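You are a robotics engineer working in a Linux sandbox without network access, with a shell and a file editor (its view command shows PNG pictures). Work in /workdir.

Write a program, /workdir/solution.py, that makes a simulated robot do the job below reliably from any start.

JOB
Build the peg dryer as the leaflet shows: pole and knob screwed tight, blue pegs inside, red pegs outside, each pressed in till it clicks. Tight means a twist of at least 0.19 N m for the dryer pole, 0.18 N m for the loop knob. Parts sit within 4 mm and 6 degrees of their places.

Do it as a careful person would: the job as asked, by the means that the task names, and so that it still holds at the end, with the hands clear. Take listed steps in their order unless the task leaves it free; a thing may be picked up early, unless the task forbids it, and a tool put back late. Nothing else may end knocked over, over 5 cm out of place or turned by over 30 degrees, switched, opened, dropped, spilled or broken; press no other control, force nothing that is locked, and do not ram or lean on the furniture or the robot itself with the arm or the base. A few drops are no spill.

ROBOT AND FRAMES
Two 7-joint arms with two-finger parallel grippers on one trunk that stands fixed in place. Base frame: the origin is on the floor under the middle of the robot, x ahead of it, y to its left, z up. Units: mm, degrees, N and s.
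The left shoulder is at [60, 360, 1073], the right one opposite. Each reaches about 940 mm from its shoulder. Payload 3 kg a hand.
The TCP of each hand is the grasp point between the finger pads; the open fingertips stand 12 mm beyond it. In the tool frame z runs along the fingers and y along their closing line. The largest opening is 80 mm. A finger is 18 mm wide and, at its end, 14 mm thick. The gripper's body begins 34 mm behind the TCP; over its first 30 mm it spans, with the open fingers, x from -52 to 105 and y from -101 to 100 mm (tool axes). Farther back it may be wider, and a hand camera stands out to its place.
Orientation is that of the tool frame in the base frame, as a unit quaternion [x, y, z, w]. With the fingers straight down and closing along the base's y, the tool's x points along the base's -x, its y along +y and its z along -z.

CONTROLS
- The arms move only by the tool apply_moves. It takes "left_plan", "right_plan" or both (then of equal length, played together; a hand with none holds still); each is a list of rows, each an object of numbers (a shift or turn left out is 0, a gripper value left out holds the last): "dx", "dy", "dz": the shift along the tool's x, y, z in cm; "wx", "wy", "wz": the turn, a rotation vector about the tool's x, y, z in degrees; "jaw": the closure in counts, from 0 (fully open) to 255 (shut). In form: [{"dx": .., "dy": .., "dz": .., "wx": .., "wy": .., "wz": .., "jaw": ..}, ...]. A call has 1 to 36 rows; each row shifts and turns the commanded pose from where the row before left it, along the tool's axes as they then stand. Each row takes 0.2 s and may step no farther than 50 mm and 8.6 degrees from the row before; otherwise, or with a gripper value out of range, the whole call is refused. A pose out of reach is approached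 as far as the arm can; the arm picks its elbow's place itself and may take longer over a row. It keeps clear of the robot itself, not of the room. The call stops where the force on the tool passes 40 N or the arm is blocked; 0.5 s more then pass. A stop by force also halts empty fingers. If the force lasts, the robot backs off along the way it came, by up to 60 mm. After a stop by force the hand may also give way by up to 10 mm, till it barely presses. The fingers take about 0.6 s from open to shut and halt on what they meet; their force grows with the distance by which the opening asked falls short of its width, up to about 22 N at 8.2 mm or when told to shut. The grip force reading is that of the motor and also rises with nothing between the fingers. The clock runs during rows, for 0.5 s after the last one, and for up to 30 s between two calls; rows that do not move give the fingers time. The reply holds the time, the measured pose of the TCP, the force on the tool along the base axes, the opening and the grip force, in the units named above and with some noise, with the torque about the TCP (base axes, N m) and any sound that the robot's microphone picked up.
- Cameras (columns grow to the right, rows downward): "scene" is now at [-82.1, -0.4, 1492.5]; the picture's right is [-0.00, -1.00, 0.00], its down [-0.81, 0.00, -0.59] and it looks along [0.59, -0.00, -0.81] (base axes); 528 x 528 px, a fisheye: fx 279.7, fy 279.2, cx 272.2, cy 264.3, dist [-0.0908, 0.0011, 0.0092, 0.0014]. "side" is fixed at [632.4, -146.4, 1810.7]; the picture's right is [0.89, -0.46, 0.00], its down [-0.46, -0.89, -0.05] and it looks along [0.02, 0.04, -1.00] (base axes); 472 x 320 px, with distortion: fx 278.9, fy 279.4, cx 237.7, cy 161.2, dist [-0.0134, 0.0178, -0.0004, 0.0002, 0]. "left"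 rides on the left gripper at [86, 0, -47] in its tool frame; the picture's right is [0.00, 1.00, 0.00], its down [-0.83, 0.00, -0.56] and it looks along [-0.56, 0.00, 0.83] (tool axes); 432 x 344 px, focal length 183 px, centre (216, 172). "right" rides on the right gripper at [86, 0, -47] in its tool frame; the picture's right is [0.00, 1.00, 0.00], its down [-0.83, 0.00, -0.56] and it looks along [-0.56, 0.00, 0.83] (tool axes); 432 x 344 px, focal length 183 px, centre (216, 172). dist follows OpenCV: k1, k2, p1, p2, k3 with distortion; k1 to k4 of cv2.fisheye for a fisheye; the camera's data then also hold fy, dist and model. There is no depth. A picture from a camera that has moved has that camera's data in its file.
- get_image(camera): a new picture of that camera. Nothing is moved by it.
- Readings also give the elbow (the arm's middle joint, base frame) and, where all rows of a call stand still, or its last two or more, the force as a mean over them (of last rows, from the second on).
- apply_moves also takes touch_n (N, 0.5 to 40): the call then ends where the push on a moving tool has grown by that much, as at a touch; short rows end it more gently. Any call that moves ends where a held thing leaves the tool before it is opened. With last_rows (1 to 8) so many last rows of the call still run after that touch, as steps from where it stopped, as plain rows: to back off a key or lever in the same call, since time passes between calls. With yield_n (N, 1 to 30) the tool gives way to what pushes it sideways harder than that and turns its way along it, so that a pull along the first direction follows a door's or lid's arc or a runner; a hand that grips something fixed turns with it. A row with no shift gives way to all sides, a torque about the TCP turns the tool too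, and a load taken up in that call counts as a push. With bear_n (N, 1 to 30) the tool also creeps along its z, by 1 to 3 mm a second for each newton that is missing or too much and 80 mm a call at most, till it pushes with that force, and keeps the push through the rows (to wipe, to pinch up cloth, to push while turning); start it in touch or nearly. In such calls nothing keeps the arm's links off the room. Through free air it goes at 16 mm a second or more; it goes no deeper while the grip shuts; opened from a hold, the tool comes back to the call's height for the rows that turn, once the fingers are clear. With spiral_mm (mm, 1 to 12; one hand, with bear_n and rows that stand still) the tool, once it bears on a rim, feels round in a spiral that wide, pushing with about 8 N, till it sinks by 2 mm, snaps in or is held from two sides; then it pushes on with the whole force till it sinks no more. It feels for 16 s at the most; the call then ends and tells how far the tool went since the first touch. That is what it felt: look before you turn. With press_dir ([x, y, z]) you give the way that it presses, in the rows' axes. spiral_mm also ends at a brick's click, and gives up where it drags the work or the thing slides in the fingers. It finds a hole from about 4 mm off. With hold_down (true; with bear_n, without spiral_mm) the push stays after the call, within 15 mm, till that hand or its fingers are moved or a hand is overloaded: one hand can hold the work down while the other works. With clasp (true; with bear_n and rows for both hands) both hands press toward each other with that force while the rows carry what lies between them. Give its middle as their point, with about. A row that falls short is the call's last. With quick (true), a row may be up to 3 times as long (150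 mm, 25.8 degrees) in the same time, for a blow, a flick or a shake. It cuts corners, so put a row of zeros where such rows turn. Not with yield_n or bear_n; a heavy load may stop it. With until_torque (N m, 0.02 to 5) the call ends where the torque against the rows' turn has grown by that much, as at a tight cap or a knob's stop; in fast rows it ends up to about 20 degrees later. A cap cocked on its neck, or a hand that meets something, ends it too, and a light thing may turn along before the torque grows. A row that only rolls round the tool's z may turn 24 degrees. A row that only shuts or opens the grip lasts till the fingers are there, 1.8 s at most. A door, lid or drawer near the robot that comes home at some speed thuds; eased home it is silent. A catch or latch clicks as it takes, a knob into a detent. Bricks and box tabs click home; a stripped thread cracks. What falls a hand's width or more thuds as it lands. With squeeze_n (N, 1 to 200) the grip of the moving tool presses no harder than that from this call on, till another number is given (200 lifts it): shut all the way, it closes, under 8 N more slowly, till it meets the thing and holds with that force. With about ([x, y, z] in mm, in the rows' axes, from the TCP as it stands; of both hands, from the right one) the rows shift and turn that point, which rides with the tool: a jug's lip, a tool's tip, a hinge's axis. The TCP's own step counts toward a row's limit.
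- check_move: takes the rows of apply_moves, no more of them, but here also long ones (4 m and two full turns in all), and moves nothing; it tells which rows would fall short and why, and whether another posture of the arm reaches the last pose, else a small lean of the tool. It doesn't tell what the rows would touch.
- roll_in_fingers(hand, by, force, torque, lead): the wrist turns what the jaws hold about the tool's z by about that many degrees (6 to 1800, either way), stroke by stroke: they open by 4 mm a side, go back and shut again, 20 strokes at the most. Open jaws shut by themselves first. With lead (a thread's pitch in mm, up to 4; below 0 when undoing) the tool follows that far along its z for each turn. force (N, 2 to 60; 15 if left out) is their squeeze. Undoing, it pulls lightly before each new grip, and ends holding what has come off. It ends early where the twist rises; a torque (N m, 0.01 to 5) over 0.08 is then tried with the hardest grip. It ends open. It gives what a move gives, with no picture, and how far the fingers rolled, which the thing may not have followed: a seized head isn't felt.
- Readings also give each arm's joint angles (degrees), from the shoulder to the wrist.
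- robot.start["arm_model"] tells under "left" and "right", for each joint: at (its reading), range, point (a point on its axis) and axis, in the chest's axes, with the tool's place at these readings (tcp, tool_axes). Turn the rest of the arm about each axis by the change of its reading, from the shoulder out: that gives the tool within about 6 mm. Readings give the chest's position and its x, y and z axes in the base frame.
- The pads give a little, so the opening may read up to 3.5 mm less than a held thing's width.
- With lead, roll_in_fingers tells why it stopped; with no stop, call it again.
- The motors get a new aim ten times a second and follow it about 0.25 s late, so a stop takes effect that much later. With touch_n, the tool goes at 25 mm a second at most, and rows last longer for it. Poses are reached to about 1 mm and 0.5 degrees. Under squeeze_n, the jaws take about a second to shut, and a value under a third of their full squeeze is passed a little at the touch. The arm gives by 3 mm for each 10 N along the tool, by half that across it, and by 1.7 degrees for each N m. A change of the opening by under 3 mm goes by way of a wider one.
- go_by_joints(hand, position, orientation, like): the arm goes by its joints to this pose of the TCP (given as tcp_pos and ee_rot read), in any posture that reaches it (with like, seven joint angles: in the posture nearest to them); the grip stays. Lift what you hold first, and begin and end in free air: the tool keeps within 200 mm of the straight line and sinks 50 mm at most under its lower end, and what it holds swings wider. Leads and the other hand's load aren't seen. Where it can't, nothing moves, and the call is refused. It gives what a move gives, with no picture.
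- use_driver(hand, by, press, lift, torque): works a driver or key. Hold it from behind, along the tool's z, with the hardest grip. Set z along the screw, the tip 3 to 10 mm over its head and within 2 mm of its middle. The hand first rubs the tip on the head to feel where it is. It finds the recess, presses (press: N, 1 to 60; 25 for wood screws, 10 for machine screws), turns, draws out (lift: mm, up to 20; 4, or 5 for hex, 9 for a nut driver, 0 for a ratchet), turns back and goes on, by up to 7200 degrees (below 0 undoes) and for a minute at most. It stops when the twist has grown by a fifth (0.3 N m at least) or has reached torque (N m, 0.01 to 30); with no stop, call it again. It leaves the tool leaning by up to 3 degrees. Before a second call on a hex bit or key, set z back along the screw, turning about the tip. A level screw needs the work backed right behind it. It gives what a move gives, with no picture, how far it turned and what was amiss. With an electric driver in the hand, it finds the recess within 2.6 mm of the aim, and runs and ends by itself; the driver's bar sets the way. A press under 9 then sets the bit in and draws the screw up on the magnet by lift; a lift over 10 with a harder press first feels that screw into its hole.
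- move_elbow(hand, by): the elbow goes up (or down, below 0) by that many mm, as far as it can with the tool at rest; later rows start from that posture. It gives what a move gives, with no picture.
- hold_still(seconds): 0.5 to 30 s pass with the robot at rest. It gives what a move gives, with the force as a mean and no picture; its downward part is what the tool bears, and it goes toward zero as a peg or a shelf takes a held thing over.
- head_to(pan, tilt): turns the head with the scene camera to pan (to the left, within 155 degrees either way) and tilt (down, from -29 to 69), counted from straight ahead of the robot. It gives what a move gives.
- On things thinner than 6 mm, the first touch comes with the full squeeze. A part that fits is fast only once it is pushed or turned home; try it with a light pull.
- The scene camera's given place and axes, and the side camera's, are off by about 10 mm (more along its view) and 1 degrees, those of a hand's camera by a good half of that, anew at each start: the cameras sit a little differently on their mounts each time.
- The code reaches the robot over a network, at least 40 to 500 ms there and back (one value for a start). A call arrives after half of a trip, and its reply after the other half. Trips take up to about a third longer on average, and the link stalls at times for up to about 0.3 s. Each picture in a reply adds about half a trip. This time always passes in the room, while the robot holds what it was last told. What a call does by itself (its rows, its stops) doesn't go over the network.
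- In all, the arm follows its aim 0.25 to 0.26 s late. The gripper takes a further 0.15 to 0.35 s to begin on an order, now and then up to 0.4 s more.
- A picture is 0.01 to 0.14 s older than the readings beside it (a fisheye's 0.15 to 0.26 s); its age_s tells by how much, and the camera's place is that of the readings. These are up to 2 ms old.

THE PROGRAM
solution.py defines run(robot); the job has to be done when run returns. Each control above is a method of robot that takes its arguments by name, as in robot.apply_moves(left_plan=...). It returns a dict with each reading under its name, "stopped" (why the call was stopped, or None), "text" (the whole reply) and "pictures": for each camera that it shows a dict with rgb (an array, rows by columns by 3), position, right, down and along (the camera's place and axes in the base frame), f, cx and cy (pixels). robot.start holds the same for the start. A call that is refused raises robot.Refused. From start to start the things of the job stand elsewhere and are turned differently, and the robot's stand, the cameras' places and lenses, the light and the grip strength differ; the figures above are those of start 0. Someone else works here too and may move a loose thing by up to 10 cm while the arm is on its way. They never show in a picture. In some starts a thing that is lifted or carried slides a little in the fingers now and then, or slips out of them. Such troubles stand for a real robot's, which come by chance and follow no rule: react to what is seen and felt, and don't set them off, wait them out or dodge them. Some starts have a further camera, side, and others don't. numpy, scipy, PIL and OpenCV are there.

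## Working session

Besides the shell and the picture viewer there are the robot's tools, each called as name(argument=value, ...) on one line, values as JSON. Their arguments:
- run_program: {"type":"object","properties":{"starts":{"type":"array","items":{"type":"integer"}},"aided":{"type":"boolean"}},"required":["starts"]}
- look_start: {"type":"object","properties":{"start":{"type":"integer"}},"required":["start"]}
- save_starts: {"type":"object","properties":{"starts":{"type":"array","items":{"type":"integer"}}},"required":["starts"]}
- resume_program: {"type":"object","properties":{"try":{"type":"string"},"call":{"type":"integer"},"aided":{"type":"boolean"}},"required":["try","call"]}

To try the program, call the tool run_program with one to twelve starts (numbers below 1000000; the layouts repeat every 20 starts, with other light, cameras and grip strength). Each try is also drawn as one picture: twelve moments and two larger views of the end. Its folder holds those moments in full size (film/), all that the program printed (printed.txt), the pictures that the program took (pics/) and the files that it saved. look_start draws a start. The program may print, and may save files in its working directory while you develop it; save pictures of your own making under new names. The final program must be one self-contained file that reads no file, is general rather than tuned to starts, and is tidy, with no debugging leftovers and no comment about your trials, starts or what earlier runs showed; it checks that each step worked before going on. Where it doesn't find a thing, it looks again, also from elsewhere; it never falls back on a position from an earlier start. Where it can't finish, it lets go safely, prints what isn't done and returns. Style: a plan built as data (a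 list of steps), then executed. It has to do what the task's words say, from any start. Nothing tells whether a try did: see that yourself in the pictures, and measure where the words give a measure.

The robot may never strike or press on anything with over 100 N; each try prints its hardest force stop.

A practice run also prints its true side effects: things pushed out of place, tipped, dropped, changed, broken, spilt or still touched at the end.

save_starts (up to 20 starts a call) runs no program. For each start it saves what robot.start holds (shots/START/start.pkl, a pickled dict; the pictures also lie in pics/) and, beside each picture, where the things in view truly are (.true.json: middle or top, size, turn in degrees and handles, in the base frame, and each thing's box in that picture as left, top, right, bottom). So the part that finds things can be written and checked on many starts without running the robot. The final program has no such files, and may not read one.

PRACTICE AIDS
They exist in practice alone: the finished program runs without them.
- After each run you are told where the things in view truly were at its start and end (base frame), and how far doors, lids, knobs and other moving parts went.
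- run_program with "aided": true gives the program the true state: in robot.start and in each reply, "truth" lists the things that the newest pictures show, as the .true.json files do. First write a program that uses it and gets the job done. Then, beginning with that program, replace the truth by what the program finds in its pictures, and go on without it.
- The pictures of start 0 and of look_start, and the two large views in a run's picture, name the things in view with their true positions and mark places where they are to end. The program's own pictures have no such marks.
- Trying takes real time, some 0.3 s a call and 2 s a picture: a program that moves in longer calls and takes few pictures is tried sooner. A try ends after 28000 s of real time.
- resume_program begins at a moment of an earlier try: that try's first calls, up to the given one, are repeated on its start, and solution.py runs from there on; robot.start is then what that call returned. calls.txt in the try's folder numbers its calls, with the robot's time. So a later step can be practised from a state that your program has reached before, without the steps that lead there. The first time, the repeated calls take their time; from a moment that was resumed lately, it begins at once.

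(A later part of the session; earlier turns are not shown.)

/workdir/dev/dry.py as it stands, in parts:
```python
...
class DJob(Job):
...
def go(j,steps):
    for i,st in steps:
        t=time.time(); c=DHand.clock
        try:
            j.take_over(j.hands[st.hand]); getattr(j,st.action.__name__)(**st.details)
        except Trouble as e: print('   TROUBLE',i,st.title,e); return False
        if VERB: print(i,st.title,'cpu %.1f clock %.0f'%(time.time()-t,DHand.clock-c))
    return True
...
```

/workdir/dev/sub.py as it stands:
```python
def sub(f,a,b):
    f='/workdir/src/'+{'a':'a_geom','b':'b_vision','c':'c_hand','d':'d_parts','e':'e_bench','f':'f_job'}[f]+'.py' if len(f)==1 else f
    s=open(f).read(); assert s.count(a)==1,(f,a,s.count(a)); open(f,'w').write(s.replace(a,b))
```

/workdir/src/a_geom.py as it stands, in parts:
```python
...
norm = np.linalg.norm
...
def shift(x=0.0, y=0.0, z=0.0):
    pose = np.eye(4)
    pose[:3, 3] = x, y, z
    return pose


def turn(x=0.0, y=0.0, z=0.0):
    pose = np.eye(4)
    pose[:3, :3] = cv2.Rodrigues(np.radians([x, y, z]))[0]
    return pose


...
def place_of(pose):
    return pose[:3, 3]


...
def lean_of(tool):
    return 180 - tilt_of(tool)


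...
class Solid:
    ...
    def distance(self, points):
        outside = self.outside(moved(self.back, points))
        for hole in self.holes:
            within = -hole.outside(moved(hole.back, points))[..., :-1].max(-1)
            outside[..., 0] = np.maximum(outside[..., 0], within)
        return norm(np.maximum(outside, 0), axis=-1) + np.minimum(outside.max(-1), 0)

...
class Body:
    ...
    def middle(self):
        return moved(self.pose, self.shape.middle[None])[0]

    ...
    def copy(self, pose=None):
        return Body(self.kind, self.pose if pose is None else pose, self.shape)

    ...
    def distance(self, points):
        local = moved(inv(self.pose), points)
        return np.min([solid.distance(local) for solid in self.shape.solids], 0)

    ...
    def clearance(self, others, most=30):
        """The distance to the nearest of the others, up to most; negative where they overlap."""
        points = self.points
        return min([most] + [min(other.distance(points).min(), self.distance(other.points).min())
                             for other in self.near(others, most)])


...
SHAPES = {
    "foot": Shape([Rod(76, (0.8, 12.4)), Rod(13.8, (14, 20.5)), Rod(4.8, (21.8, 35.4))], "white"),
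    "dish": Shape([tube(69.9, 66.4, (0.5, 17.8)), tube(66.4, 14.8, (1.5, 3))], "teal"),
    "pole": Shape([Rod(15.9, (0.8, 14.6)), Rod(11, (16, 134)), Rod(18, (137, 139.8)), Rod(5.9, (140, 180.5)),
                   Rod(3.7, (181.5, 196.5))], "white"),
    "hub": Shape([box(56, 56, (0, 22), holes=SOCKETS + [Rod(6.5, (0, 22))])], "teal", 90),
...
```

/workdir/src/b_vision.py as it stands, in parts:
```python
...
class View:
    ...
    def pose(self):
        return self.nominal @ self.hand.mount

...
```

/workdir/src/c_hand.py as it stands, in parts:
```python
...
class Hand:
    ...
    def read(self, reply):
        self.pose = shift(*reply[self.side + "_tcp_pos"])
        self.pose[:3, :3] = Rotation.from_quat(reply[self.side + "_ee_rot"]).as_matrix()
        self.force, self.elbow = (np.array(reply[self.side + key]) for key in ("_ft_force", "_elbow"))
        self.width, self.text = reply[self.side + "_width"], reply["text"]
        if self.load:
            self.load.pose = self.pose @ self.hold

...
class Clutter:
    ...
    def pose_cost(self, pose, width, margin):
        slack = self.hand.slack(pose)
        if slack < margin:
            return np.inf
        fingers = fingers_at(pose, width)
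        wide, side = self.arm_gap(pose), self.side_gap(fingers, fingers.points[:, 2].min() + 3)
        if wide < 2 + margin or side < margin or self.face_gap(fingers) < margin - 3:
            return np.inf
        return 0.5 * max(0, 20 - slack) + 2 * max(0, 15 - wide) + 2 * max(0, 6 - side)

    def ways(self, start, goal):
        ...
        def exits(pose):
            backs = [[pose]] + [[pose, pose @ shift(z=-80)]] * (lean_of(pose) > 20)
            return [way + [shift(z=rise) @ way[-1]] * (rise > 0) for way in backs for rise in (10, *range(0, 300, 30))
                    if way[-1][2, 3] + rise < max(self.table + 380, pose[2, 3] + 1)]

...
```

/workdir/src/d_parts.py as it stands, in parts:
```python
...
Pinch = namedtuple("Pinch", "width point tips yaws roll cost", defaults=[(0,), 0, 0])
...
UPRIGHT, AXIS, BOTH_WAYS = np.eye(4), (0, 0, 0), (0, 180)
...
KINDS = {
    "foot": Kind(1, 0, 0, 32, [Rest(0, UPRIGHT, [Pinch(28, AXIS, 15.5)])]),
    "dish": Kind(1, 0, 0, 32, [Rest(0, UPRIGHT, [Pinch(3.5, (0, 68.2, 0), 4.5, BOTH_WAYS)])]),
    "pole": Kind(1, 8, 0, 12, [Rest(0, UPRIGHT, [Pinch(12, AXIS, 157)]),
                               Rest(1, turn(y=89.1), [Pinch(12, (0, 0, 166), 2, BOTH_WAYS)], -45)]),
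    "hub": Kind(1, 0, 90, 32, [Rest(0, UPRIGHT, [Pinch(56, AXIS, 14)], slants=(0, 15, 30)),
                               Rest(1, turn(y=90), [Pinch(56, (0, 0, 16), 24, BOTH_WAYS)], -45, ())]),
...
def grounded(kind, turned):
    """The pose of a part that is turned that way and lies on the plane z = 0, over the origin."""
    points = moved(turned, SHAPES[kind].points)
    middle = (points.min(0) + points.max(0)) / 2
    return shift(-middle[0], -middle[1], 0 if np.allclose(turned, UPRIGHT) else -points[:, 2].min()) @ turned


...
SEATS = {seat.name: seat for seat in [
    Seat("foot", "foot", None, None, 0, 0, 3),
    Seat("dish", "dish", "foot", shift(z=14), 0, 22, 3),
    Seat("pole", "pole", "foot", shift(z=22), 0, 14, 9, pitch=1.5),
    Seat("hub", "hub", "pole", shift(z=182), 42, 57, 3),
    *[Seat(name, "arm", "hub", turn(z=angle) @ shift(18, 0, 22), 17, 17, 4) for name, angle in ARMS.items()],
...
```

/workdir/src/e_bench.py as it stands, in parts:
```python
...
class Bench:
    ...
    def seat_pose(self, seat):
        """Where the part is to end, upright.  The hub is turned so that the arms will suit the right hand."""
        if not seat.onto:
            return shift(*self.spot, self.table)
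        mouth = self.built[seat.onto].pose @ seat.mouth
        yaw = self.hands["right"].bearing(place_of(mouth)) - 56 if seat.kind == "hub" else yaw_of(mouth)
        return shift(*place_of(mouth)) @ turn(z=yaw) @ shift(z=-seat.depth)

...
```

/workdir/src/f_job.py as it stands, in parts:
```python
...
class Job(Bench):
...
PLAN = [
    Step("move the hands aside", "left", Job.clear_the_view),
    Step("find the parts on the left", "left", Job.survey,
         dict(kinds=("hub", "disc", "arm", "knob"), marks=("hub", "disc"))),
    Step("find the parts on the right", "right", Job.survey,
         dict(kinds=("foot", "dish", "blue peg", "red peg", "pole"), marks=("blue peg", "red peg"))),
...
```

```bash
cd /workdir; python3 - <<'EOF'
exec(open('/workdir/dev/sub.py').read())
sub('c','''            backs = [[pose]] + [[pose, pose @ shift(z=-80)]] * (lean_of(pose) > 20)
''','''            backs = [[pose], [pose, pose @ shift(z=-80)]] if lean_of(pose) > 20 else [[pose]]
''')
EOF
wc -l src/*; OMP_NUM_THREADS=1 python3 dev/dry.py 3
```

```text
  313 src/a_geom.py
  282 src/b_vision.py
  290 src/c_hand.py
  121 src/d_parts.py
  327 src/e_bench.py
  472 src/f_job.py
 1805 total
0 move the hands aside cpu 0.0 clock 4
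      survey views 6
1 find the parts on the left cpu 0.6 clock 31
      survey views 6
2 find the parts on the right cpu 0.5 clock 38
      pick right foot [750. -40. 767.] tilt 0 lean 0 twist 108 slack 34 cost 0+0 lift 10
      seat: lean 0 twist 106 slack 46 cost 0
3 stand the foot within reach cpu 0.3 clock 20
      pick right dish [ 803. -267.  758.] tilt 0 lean 0 twist 121 slack 31 cost 0+0 lift 10
      seat: lean 0 twist 101 slack 47 cost 0
4 lay the dish on the foot cpu 0.5 clock 23
      pick right pole [ 808. -417.  855.] tilt 0 lean 0 twist 138 slack 18 cost 0+1 lift 30
      seat: lean 0 twist 136 slack 20 cost 0
      first turn 265
5 start the pole on its thread cpu 0.4 clock 32
6 screw the pole down cpu 0.5 clock 114
      tighten twist 74 slack 36 gap 8
7 tighten the pole cpu 0.3 clock 16
8 measure the pole cpu 0.2 clock 18
      pick left hub [625. 129. 760.] tilt 0 lean 0 twist -115 slack 41 cost 0+0 lift 10
      seat: lean 0 twist -129 slack 27 cost 23
9 put the hub on cpu 0.6 clock 26
      pick left arm [716. 241. 766.] tilt 0 lean 0 twist -40 slack 47 cost 0+0 lift 10
      seat: lean 0 twist 51 slack 45 cost 1
10 put arm 1 in cpu 0.5 clock 25
      pick left arm [768. 239. 766.] tilt 0 lean 0 twist -40 slack 47 cost 0+0 lift 10
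      seat: lean 0 twist -129 slack 27 cost 1
11 put arm 2 in cpu 0.3 clock 25
      pick left arm [820. 238. 766.] tilt 0 lean 0 twist -41 slack 30 cost 0+0 lift 10
      seat: lean 0 twist 138 slack 18 cost 2
12 put arm 3 in cpu 0.2 clock 26
      pick left arm [872. 236. 766.] tilt 0 lean 16 twist 142 slack 14 cost 40+3 lift 10
      set down left arm [820. 238. 776.] tilt 0 -> 0 lean 16
      close-ups 4
      pick left arm [820. 238. 766.] tilt 0 lean 0 twist -41 slack 30 cost 0+0 lift 10
      seat: lean 0 twist -36 slack 62 cost 1
13 put arm 4 in cpu 1.5 clock 61
      pick left disc [628. 224. 753.] tilt 0 lean 0 twist -63 slack 43 cost 0+0 lift 10
      seat: lean 0 twist -42 slack 63 cost 0
14 lay the disc on cpu 0.6 clock 24
      pick left knob [631. 314. 770.] tilt 0 lean 0 twist -57 slack 43 cost 0+0 lift 10
      seat: lean 0 twist 138 slack 18 cost 1
      first turn 265
15 start the knob on its thread cpu 0.6 clock 34
16 screw the knob down cpu 0.5 clock 146
      tighten twist -17 slack 64 gap 8
17 tighten the knob cpu 0.8 clock 21
18 measure the arms cpu 0.1 clock 20
      pick right blue peg [ 650. -279.  789.] tilt 0 lean 0 twist 81 slack 50 cost 0+0 lift 70
      seat: lean 0 twist 39 slack 63 cost 0
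19 press in the blue peg on arm 1 cpu 0.5 clock 26
      pick right blue peg [ 605. -278.  790.] tilt 0 lean 0 twist 50 slack 50 cost 0+0 lift 70
      seat: lean 0 twist 29 slack 65 cost 0
20 press in the blue peg on arm 2 cpu 0.4 clock 26
      pick right blue peg [ 603. -323.  790.] tilt 0 lean 0 twist 84 slack 50 cost 0+0 lift 70
      seat: lean 0 twist 31 slack 48 cost 0
21 press in the blue peg on arm 3 cpu 1.1 clock 28
      pick right blue peg [ 602. -368.  789.] tilt 0 lean 0 twist 89 slack 50 cost 0+0 lift 70
      seat: lean 0 twist 38 slack 65 cost 0
22 press in the blue peg on arm 4 cpu 0.4 clock 27
      pick right red peg [ 651. -234.  790.] tilt 0 lean 0 twist 76 slack 51 cost 0+0 lift 60
      seat: lean 0 twist 71 slack 37 cost 0
23 press in the red peg on arm 1 cpu 0.3 clock 25
      pick right red peg [ 606. -233.  790.] tilt 0 lean 0 twist 75 slack 50 cost 0+0 lift 70
      seat: lean 0 twist 40 slack 65 cost 0
24 press in the red peg on arm 2 cpu 0.3 clock 26
      pick right red peg [ 648. -324.  790.] tilt 0 lean 15 twist 60 slack 55 cost 12+0 lift 70
      seat: lean 15 twist 18 slack 36 cost 0
25 press in the red peg on arm 3 cpu 0.8 clock 28
      pick right red peg [ 647. -369.  789.] tilt 0 lean 0 twist 44 slack 50 cost 0+0 lift 70
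      seat: lean 0 twist 25 slack 66 cost 0
26 press in the red peg on arm 4 cpu 0.5 clock 27
27 take the hands away cpu 0.0 clock 4
layout 3 True set-downs 1 clock 921 cpu 13
```

```bash
cd /workdir; python3 - <<'EOF'
exec(open('/workdir/dev/sub.py').read())
sub('c','wide < 2 + margin','wide < 1.5 + margin')
sub('d','Pinch(56, AXIS, 14)','Pinch(56, AXIS, 14.5)')
EOF
cat > dev/drop.py <<'EOF'
"""recoverability of dropped parts: drop.py kind count [seed] [v]"""
exec(open('/workdir/dev/dry.py').read())
word,count=sys.argv[1],int(sys.argv[2]); seed0=int(sys.argv[3]) if len(sys.argv)>3 else 0
steps_=[(i,s) for i,s in enumerate(PLAN) if s.action is Job.install and word in SEATS[s.details['name']].kind]
snap={}
def state(n):
    if n not in snap:
        j=DJob(n); snap[n]={}
        for i,s in enumerate(PLAN):
            if i>steps_[-1][0]: break
            snap[n][i]=(([b.copy() for b in j.loose],{k:b.copy() for k,b in j.built.items()},set(j.fast),j.spot,{k:h.aim for k,h in j.hands.items()},j.hand and j.hand.side))
            assert go(j,[(i,s)])
    return snap[n]
res=[]
for seed in range(seed0,seed0+count):
    rng=np.random.default_rng(seed); n=[3,5,6][seed%3] if count>1 or True else 3
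    VERB=False; i,step=steps_[rng.integers(len(steps_))]; lo,bu,fa,spot,aims,side=state(n)[i]
    j=DJob(n); j.loose=[b.copy() for b in lo]; j.built={k:b.copy() for k,b in bu.items()}; j.fast=set(fa); j.spot=spot; j.hand=j.hands[side]
    for k,h in j.hands.items(): h.aim=h.pose=aims[k]
    seat=SEATS[step.details['name']]; goal=place_of(j.seat_pose(seat))
    part=min((p for p in j.loose if p.kind==seat.kind),key=lambda p:norm(place_of(p.pose)-goal)); j.loose.remove(part)
    rests=KINDS[part.kind].rests
    for _ in range(300):
        ri=rng.integers(len(rests)) if rng.random()<0.5 else min(1,len(rests)-1)
        if part.kind=='arm' and ri in (0,2): continue
        f=rng.random(); xy=part.middle[:2]*(1-f)+goal[:2]*f+rng.normal(size=2)*25
        b=part.copy(shift(*xy,j.table)@turn(z=rng.uniform(0,360))@grounded(part.kind,rests[ri].turned)@turn(z=rng.uniform(0,360)*(SHAPES[part.kind].period==0)))
        ok=False
        for lev in (0,17.3,62.3):
            c=b.copy(shift(z=lev)@b.pose)
            if c.clearance(j.bodies)>0 and (lev==0 or part.copy(shift(z=-3)@c.pose).clearance(j.bodies)<0 and min(o.distance(np.r_[c.middle[:2],j.table+lev-2][None])[0] for o in j.bodies)<0): ok=True; break
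        if ok and xy[0]>585: break
    j.loose.append(c); VERB=len(sys.argv)>4; t=time.time(); desc='seed %d step %d rest %d at %s lev %d r %.0f yaw %.0f'%(seed,i,ri,np.round(c.middle[:2]),lev,norm(c.middle[:2]-spot),np.degrees(np.arctan2(*(c.pose[1::-1,2] if part.kind!='arm' else c.pose[1::-1,0]))))
    rest=[(k,s) for k,s in steps_ if k>=i and SEATS[s.details['name']].kind==part.kind]
    ok=True
    for ks in rest:
        if c in j.loose and ok: ok=go(j,[ks])
    print('OK  ' if ok else 'FAIL',desc,'moves',j.moves,'cpu %.0f'%(time.time()-t),flush=True); res.append(ok)
print(word,sum(res),'of',len(res))
EOF
export OMP_NUM_THREADS=1; (python3 dev/dry.py 0 1 2 4 5 6 7 8 9 10 11 12 13 14 15 16 17 18 19 > /tmp/dry.txt 2>&1 &) ; timeout 560 python3 dev/drop.py peg 40; cat /tmp/dry.txt
```

```text
OK   seed 0 step 25 rest 1 at [ 654. -321.] lev 62 r 291 yaw -31 moves 1 cpu 2
   TROUBLE 22 press in the blue peg on arm 4 no blue peg is to be seen where it can be gripped
FAIL seed 1 step 22 rest 1 at [ 646. -284.] lev 62 r 254 yaw 145 moves 0 cpu 0
OK   seed 2 step 25 rest 1 at [ 636. -245.] lev 62 r 217 yaw -42 moves 1 cpu 3
   TROUBLE 26 press in the red peg on arm 4 no red peg is to be seen where it can be gripped
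FAIL seed 3 step 25 rest 2 at [ 662. -288.] lev 62 r 258 yaw 155 moves 0 cpu 8
   TROUBLE 26 press in the red peg on arm 4 no red peg is to be seen where it can be gripped
FAIL seed 4 step 24 rest 2 at [ 598. -181.] lev 0 r 163 yaw 138 moves 0 cpu 6
   TROUBLE 26 press in the red peg on arm 4 no red peg is to be seen where it can be gripped
FAIL seed 5 step 24 rest 2 at [ 661. -199.] lev 62 r 169 yaw 84 moves 0 cpu 11
   TROUBLE 22 press in the blue peg on arm 4 no blue peg is to be seen where it can be gripped
FAIL seed 6 step 22 rest 1 at [ 627. -162.] lev 0 r 136 yaw -62 moves 0 cpu 0
   TROUBLE 26 press in the red peg on arm 4 no red peg is to be seen where it can be gripped
FAIL seed 7 step 26 rest 1 at [ 605. -171.] lev 0 r 151 yaw 100 moves 0 cpu 0
OK   seed 8 step 24 rest 0 at [ 651. -173.] lev 0 r 143 yaw 0 moves 0 cpu 2
   TROUBLE 22 press in the blue peg on arm 4 no blue peg is to be seen where it can be gripped
FAIL seed 9 step 22 rest 2 at [ 633. -175.] lev 0 r 147 yaw -30 moves 0 cpu 1
   TROUBLE 26 press in the red peg on arm 4 no red peg is to be seen where it can be gripped
FAIL seed 10 step 25 rest 1 at [ 681. -171.] lev 0 r 143 yaw 122 moves 0 cpu 2
   TROUBLE 20 press in the blue peg on arm 2 there is no clear way
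FAIL seed 11 step 20 rest 0 at [ 594. -110.] lev 0 r 104 yaw 0 moves 0 cpu 1
   TROUBLE 26 press in the red peg on arm 4 no red peg is to be seen where it can be gripped
FAIL seed 12 step 23 rest 1 at [ 691. -166.] lev 0 r 139 yaw 83 moves 0 cpu 3
   TROUBLE 26 press in the red peg on arm 4 no red peg is to be seen where it can be gripped
FAIL seed 13 step 26 rest 1 at [ 621. -146.] lev 0 r 123 yaw -19 moves 0 cpu 0
   TROUBLE 22 press in the blue peg on arm 4 no blue peg is to be seen where it can be gripped
FAIL seed 14 step 20 rest 1 at [ 626. -152.] lev 0 r 127 yaw -112 moves 0 cpu 2
OK   seed 15 step 26 rest 1 at [ 609. -279.] lev 62 r 254 yaw 53 moves 2 cpu 4
   TROUBLE 26 press in the red peg on arm 4 no red peg is to be seen where it can be gripped
FAIL seed 16 step 23 rest 1 at [ 709. -172.] lev 0 r 150 yaw 8 moves 0 cpu 3
   TROUBLE 26 press in the red peg on arm 4 no red peg is to be seen where it can be gripped
FAIL seed 17 step 24 rest 1 at [ 618. -128.] lev 0 r 107 yaw -29 moves 0 cpu 3
   !! slack -33
   !! slack -33
OK   seed 18 step 26 rest 1 at [ 608. -253.] lev 62 r 229 yaw -157 moves 1 cpu 2
   TROUBLE 26 press in the red peg on arm 4 no red peg is to be seen where it can be gripped
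FAIL seed 19 step 23 rest 1 at [ 684. -174.] lev 0 r 146 yaw -101 moves 0 cpu 3
OK   seed 20 step 26 rest 0 at [ 669. -316.] lev 62 r 286 yaw 0 moves 0 cpu 0
   TROUBLE 22 press in the blue peg on arm 4 no blue peg is to be seen where it can be gripped
FAIL seed 21 step 21 rest 1 at [ 661. -149.] lev 0 r 119 yaw 73 moves 0 cpu 2
OK   seed 22 step 25 rest 1 at [ 664. -250.] lev 62 r 220 yaw -4 moves 1 cpu 2
   TROUBLE 22 press in the blue peg on arm 4 no blue peg is to be seen where it can be gripped
FAIL seed 23 step 19 rest 2 at [ 730. -112.] lev 0 r 108 yaw 126 moves 0 cpu 5
   TROUBLE 22 press in the blue peg on arm 4 no blue peg is to be seen where it can be gripped
FAIL seed 24 step 22 rest 2 at [ 594. -149.] lev 0 r 136 yaw -21 moves 0 cpu 1
OK   seed 25 step 23 rest 0 at [ 637. -199.] lev 0 r 171 yaw 0 moves 0 cpu 1
   TROUBLE 26 press in the red peg on arm 4 no red peg is to be seen where it can be gripped
FAIL seed 26 step 25 rest 2 at [ 678. -223.] lev 62 r 193 yaw -14 moves 0 cpu 5
   TROUBLE 19 press in the blue peg on arm 1 there is no clear way
FAIL seed 27 step 19 rest 0 at [ 709. -105.] lev 0 r 90 yaw 0 moves 0 cpu 1
   TROUBLE 26 press in the red peg on arm 4 no red peg is to be seen where it can be gripped
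FAIL seed 28 step 24 rest 2 at [ 627. -152.] lev 0 r 126 yaw 31 moves 0 cpu 4
OK   seed 29 step 26 rest 0 at [ 651. -357.] lev 62 r 327 yaw 0 moves 0 cpu 0
OK   seed 30 step 19 rest 0 at [ 651. -267.] lev 62 r 237 yaw 0 moves 0 cpu 0
   TROUBLE 26 press in the red peg on arm 4 no red peg is to be seen where it can be gripped
FAIL seed 31 step 23 rest 2 at [ 712. -113.] lev 0 r 98 yaw 14 moves 0 cpu 4
OK   seed 32 step 26 rest 1 at [ 661. -287.] lev 62 r 257 yaw -10 moves 1 cpu 1
OK   seed 33 step 26 rest 1 at [ 645. -349.] lev 62 r 319 yaw 18 moves 1 cpu 1
   TROUBLE 22 press in the blue peg on arm 4 no blue peg is to be seen where it can be gripped
FAIL seed 34 step 19 rest 1 at [ 686. -150.] lev 0 r 123 yaw -116 moves 0 cpu 2
   TROUBLE 22 press in the blue peg on arm 4 no blue peg is to be seen where it can be gripped
FAIL seed 35 step 19 rest 1 at [726. -91.] lev 0 r 90 yaw 59 moves 0 cpu 2
   TROUBLE 22 press in the blue peg on arm 4 no blue peg is to be seen where it can be gripped
FAIL seed 36 step 22 rest 1 at [ 613. -283.] lev 62 r 257 yaw 147 moves 0 cpu 0
   TROUBLE 22 press in the blue peg on arm 4 no blue peg is to be seen where it can be gripped
FAIL seed 37 step 20 rest 2 at [ 661. -263.] lev 62 r 233 yaw -108 moves 0 cpu 6
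   TROUBLE 22 press in the blue peg on arm 4 no blue peg is to be seen where it can be gripped
FAIL seed 38 step 20 rest 2 at [ 612. -101.] lev 0 r 86 yaw -95 moves 0 cpu 4
OK   seed 39 step 26 rest 1 at [ 620. -367.] lev 62 r 339 yaw -75 moves 0 cpu 1
peg 13 of 40
layout 0 True set-downs 1 clock 921 cpu 13
layout 1 True set-downs 1 clock 921 cpu 12
layout 2 True set-downs 1 clock 922 cpu 13
layout 4 True set-downs 1 clock 921 cpu 14
layout 5 True set-downs 1 clock 921 cpu 17
layout 6 True set-downs 1 clock 921 cpu 18
layout 7 True set-downs 1 clock 921 cpu 16
layout 8 True set-downs 1 clock 921 cpu 12
layout 9 True set-downs 1 clock 920 cpu 12
layout 10 True set-downs 1 clock 921 cpu 16
```

```bash
cd /workdir; cat /tmp/dry.txt | tail -30; cat src/a_geom.py
```

```text
layout 0 True set-downs 1 clock 921 cpu 13
layout 1 True set-downs 1 clock 921 cpu 12
layout 2 True set-downs 1 clock 922 cpu 13
layout 4 True set-downs 1 clock 921 cpu 14
layout 5 True set-downs 1 clock 921 cpu 17
layout 6 True set-downs 1 clock 921 cpu 18
layout 7 True set-downs 1 clock 921 cpu 16
layout 8 True set-downs 1 clock 921 cpu 12
layout 9 True set-downs 1 clock 920 cpu 12
layout 10 True set-downs 1 clock 921 cpu 16
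layout 11 True set-downs 1 clock 921 cpu 12
layout 12 True set-downs 1 clock 922 cpu 15
"""Builds the peg dryer with two arms.

Every part is a small solid model.  The hand cameras find the parts by their outlines and
measure them by their edges; each part is then gripped, measured in the fingers, carried
over its place and seated by touch.  PLAN, at the end, lists the steps.
"""
import contextlib
import functools
import itertools
import re
from collections import namedtuple

import cv2
import numpy as np
from scipy.spatial.transform import Rotation

inv = np.linalg.inv
norm = np.linalg.norm


class Trouble(Exception):
    """Something did not go as planned; the step is tried again from what is known now."""


# ----------------------------------------------------------------------------------------
# Poses: 4 x 4 matrices, in mm and degrees

def shift(x=0.0, y=0.0, z=0.0):
    pose = np.eye(4)
    pose[:3, 3] = x, y, z
    return pose


def turn(x=0.0, y=0.0, z=0.0):
    pose = np.eye(4)
    pose[:3, :3] = cv2.Rodrigues(np.radians([x, y, z]))[0]
    return pose


def down(yaw, pitch=0.0):
    """Fingers down, the camera looking along yaw; pitch swings the fingertips that way."""
    return turn(z=yaw) @ turn(y=180 - pitch)


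def about(frame, motion):
    """A motion given in the frame's axes, as a motion in the base frame."""
    return frame @ motion @ inv(frame)


def moved(pose, points):
    return points @ np.swapaxes(pose[..., :3, :3], -1, -2) + pose[..., None, :3, 3]


def place_of(pose):
    return pose[:3, 3]


def rotvec(pose):
    return Rotation.from_matrix(pose[:3, :3]).as_rotvec(degrees=True)


def yaw_of(pose):
    return np.degrees(np.arctan2(pose[1, 0] - pose[0, 1], pose[0, 0] + pose[1, 1]))


def angle_between(a, b):
    return np.degrees(np.arccos(np.clip(a @ b / norm(a) / norm(b), -1, 1)))


def tilt_of(pose):
    return np.degrees(np.arccos(np.clip(pose[2, 2], -1, 1)))


def lean_of(tool):
    return 180 - tilt_of(tool)


def wrap(angle, period=360.0):
    return (angle + period / 2) % period - period / 2


def steps(reach, step):
    count = int(round(reach / step))
    return np.arange(-count, count + 1) * step


def grid(x=(0,), y=(0,), z=(0,), wx=(0,), wy=(0,), wz=(0,)):
    """All combinations of the given shifts and turns, one a row."""
    return np.stack(np.meshgrid(x, y, z, wx, wy, wz), -1).reshape(-1, 6).astype(float)


def spins(period):
    """The turns about z that leave a thing of that period the same; 0 stands for a round thing."""
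    return [turn(z=angle) for angle in range(0, 360, period or 15)]


def motions(rows):
    stack = np.tile(np.eye(4), (len(rows), 1, 1))
    stack[:, :3, :3] = Rotation.from_rotvec(rows[:, 3:], degrees=True).as_matrix()
    stack[:, :3, 3] = rows[:, :3]
    return stack


# ----------------------------------------------------------------------------------------
# Solid models.  Edge samples are rows of a point and the edge's direction there.

SPACING = 2.5
SKIN = 0.25


def line(a, b):
    a, b = np.array(a, float), np.array(b, float)
    count = max(1, int(norm(b - a) / SPACING))
    along = (np.arange(count)[:, None] + 1) / (count + 1)
    return np.hstack([a + along * (b - a), np.tile((b - a) / norm(b - a), (count, 1))])


def ring(radius, z):
    angle = np.linspace(0, 2 * np.pi, max(20, int(2 * np.pi * radius / SPACING)), endpoint=False)
    c, s = np.cos(angle), np.sin(angle)
    return np.c_[radius * c, radius * s, z + 0 * c, -s, c, 0 * c]


def slab(low, high, eye, rays):
    a, b = (low - eye) / (rays + 1e-9), (high - eye) / (rays + 1e-9)
    return np.minimum(a, b), np.maximum(a, b)


class Solid:
    """A convex solid in its own frame, with holes right through it."""

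    def __init__(self, at, holes):
        self.at = np.eye(4) if at is None else at
        self.back = inv(self.at)
        self.holes = holes

    def crossing(self, eye, rays, grow):
        """Where the rays from the eye enter and leave, in ray lengths."""
        return self.span(moved(self.back, eye[None])[0], rays @ self.at[:3, :3], grow)

    def hides(self, eye, rays, filled):
        enter, leave = self.crossing(eye, rays, -SKIN)
        leave = leave if filled else np.minimum(leave, 1)
        hidden = (enter > 0) & (enter < leave)
        for hole in () if filled else self.holes:
            first, last = hole.crossing(eye, rays, SKIN)
            hidden &= (first > enter) | (last < leave)
        return hidden

    def distance(self, points):
        outside = self.outside(moved(self.back, points))
        for hole in self.holes:
            within = -hole.outside(moved(hole.back, points))[..., :-1].max(-1)
            outside[..., 0] = np.maximum(outside[..., 0], within)
        return norm(np.maximum(outside, 0), axis=-1) + np.minimum(outside.max(-1), 0)

    def edges(self, eye=None):
        rows = self.corners
        if eye is not None:
            rows = np.vstack([rows, *self.flanks(moved(self.back, eye[None])[0])])
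        rows = np.hstack([moved(self.at, rows[:, :3]), rows[:, 3:] @ self.at[:3, :3].T])
        return np.vstack([rows] + [hole.edges() for hole in self.holes])


class Block(Solid):
    def __init__(self, x, y, z, at=None, holes=()):
        super().__init__(at, holes)
        self.low, self.high = np.array([x, y, z], float).T
        pairs = itertools.combinations(np.array(list(itertools.product(x, y, z))), 2)
        self.corners = np.vstack([line(a, b) for a, b in pairs if np.count_nonzero(a != b) == 1])

    def span(self, eye, rays, grow):
        enter, leave = slab(self.low - grow, self.high + grow, eye, rays)
        return enter.max(1), leave.min(1)

    def outside(self, points):
        return np.maximum(self.low - points, points - self.high)

    def flanks(self, eye):
        return []


class Rod(Solid):
    """A cylinder along z, or a cone where the lower radius is given.  Rims are the ends that show as edges."""

    def __init__(self, radius, z, lower=None, at=None, holes=(), rims=(0, 1)):
        super().__init__(at, holes)
        self.z, self.radii = z, (lower or radius, radius)
        self.corners = np.vstack([np.zeros((0, 6))] + [ring(self.radii[end], z[end]) for end in rims])

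    def span(self, eye, rays, grow):
        enter, leave = slab(self.z[0] - grow, self.z[1] + grow, eye[2], rays[:, 2])
        square = (rays[:, :2] ** 2).sum(1) + 1e-9
        middle = -(rays[:, :2] @ eye[:2]) / square
        half = middle ** 2 - (eye[:2] @ eye[:2] - (min(self.radii) + grow) ** 2) / square
        half = np.sign(half) * np.sqrt(np.abs(half))
        return np.maximum(enter, middle - half), np.minimum(leave, middle + half)

    def outside(self, points):
        x, y, z = np.moveaxis(points, -1, 0)
        return np.stack([np.hypot(x, y) - max(self.radii), np.maximum(self.z[0] - z, z - self.z[1])], -1)

    def flanks(self, eye):
        """The two lines along which the sight grazes the mantle."""
        slope = (self.radii[1] - self.radii[0]) / (self.z[1] - self.z[0])
        cosine = (self.radii[0] + slope * (eye[2] - self.z[0])) / (norm(eye[:2]) + 1e-9)
        if abs(cosine) >= 1:
            return []
        angles = np.arctan2(eye[1], eye[0]) + np.arccos(cosine) * np.array([-1, 1])
        return [line(*[(r * np.cos(a), r * np.sin(a), h) for r, h in zip(self.radii, self.z)]) for a in angles]


def box(x, y, z, **more):
    """A block centred on the z axis."""
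    return Block((-x / 2, x / 2), (-y / 2, y / 2), z, **more)


def tube(radius, bore, z):
    return Rod(radius, z, holes=[Rod(bore, z)])


class Shape:
    """Solids, the colour that shows them, and the turn after which they look the same (0: any)."""

    def __init__(self, solids, colour=None, period=0):
        self.solids, self.colour, self.period = solids, colour, period
        self.points = np.vstack([solid.edges(eye)[:, :3] for solid in solids for eye in np.eye(3)[:2] * 1e3])
        self.points = self.points[np.unique(np.round(self.points / 3), axis=0, return_index=True)[1]]
        rims = [solid.edges(np.full(3, 1e3))[:, :3] for solid in solids]
        self.core = np.vstack([(rim[::3] + rim.mean(0)) / 2 for rim in rims])
        self.middle = (self.points.min(0) + self.points.max(0)) / 2
        self.radius = norm(self.points - self.middle, axis=1).max()
        self.height = self.points[:, 2].max()


class Body:
    def __init__(self, kind, pose, shape=None):
        self.kind, self.pose, self.shape = kind, pose, shape or SHAPES[kind]

    @property
    def middle(self):
        return moved(self.pose, self.shape.middle[None])[0]

    @property
    def points(self):
        return moved(self.pose, self.shape.points)

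    def copy(self, pose=None):
        return Body(self.kind, self.pose if pose is None else pose, self.shape)

    def hides(self, eye, points, filled=False):
        """Which points lie behind the body, or with filled, anywhere within its outline."""
        local = moved(inv(self.pose), np.vstack([eye, points]))
        eye, rays = local[0], local[1:] - local[0]
        hidden = np.zeros(len(rays), bool)
        near = norm(np.cross(self.shape.middle - eye, rays), axis=1) < self.shape.radius * norm(rays, axis=1)
        if near.any():
            hidden[near] = np.any([solid.hides(eye, rays[near], filled) for solid in self.shape.solids], 0)
        return hidden

    def distance(self, points):
        local = moved(inv(self.pose), points)
        return np.min([solid.distance(local) for solid in self.shape.solids], 0)

    def near(self, others, reach=0):
        """Those of the others that may be within reach of the body."""
        middle, reach = self.middle, self.shape.radius + reach
        return [other for other in others if other is not self and norm(other.middle - middle) < reach + other.shape.radius]

    def clearance(self, others, most=30):
        """The distance to the nearest of the others, up to most; negative where they overlap."""
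        points = self.points
        return min([most] + [min(other.distance(points).min(), self.distance(other.points).min())
                             for other in self.near(others, most)])


PEG = [Rod(6, (0, 7), lower=3.2, rims=[0]), Rod(6, (7, 42), rims=[]), Rod(6.9, (41.7, 54)), Rod(10, (54, 64.3)),
       Rod(8.5, (64.3, 66), lower=10, rims=[1])]
SOCKETS = [box(10.8, 10.8, (0, 22), at=turn(z=a) @ shift(18)) for a in (0, 90, 180, 270)]
LOOP = [Rod(3, (-4, 4), at=shift(z=27) @ turn(y=a) @ shift(12.2), rims=[]) for a in range(-216, 37, 36)]
SHAPES = {
    "foot": Shape([Rod(76, (0.8, 12.4)), Rod(13.8, (14, 20.5)), Rod(4.8, (21.8, 35.4))], "white"),
    "dish": Shape([tube(69.9, 66.4, (0.5, 17.8)), tube(66.4, 14.8, (1.5, 3))], "teal"),
    "pole": Shape([Rod(15.9, (0.8, 14.6)), Rod(11, (16, 134)), Rod(18, (137, 139.8)), Rod(5.9, (140, 180.5)),
                   Rod(3.7, (181.5, 196.5))], "white"),
    "hub": Shape([box(56, 56, (0, 22), holes=SOCKETS + [Rod(6.5, (0, 22))])], "teal", 90),
    "arm": Shape([Block((-6, 116), (-11, 11), (17, 29), holes=[Rod(7.4, (17, 29), at=shift(x)) for x in (55, 101)]),
                  box(10, 10, (0, 17))], "white", 360),
    "disc": Shape([tube(26.8, 6.5, (0.6, 8.5))], "teal"),
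    "knob": Shape([Rod(15.1, (0.8, 17.8))] + LOOP, "white", 180),
    "blue peg": Shape(PEG, "blue"),
    "red peg": Shape(PEG, "red"),
}

# The hand in the tool frame.
PALM = Shape([box(52, 202, (-64, -34)), box(64, 206, (-104, -64)), Block((-52, -26), (-18, 18), (-80, -40)),
              Block((32, 106), (-14, 14), (-84, -34)), Rod(48, (-270, -104))])
FINGER = [((-9.5, 9.5), (0, 14.5), (-6, 12)), ((-10, 10), (4, 19), (-18, -6)), ((-11, 11), (4, 25), (-34, -18))]


@functools.lru_cache(None)
def finger_shape(width):
    return Shape([Block(*spans, side @ shift(y=width / 2)) for side in spins(180) for spans in FINGER])


def fingers_at(tool, width):
    return Body("gripper", tool, finger_shape(round(width)))


def palm_at(tool):
    return Body("gripper", tool, PALM)
```

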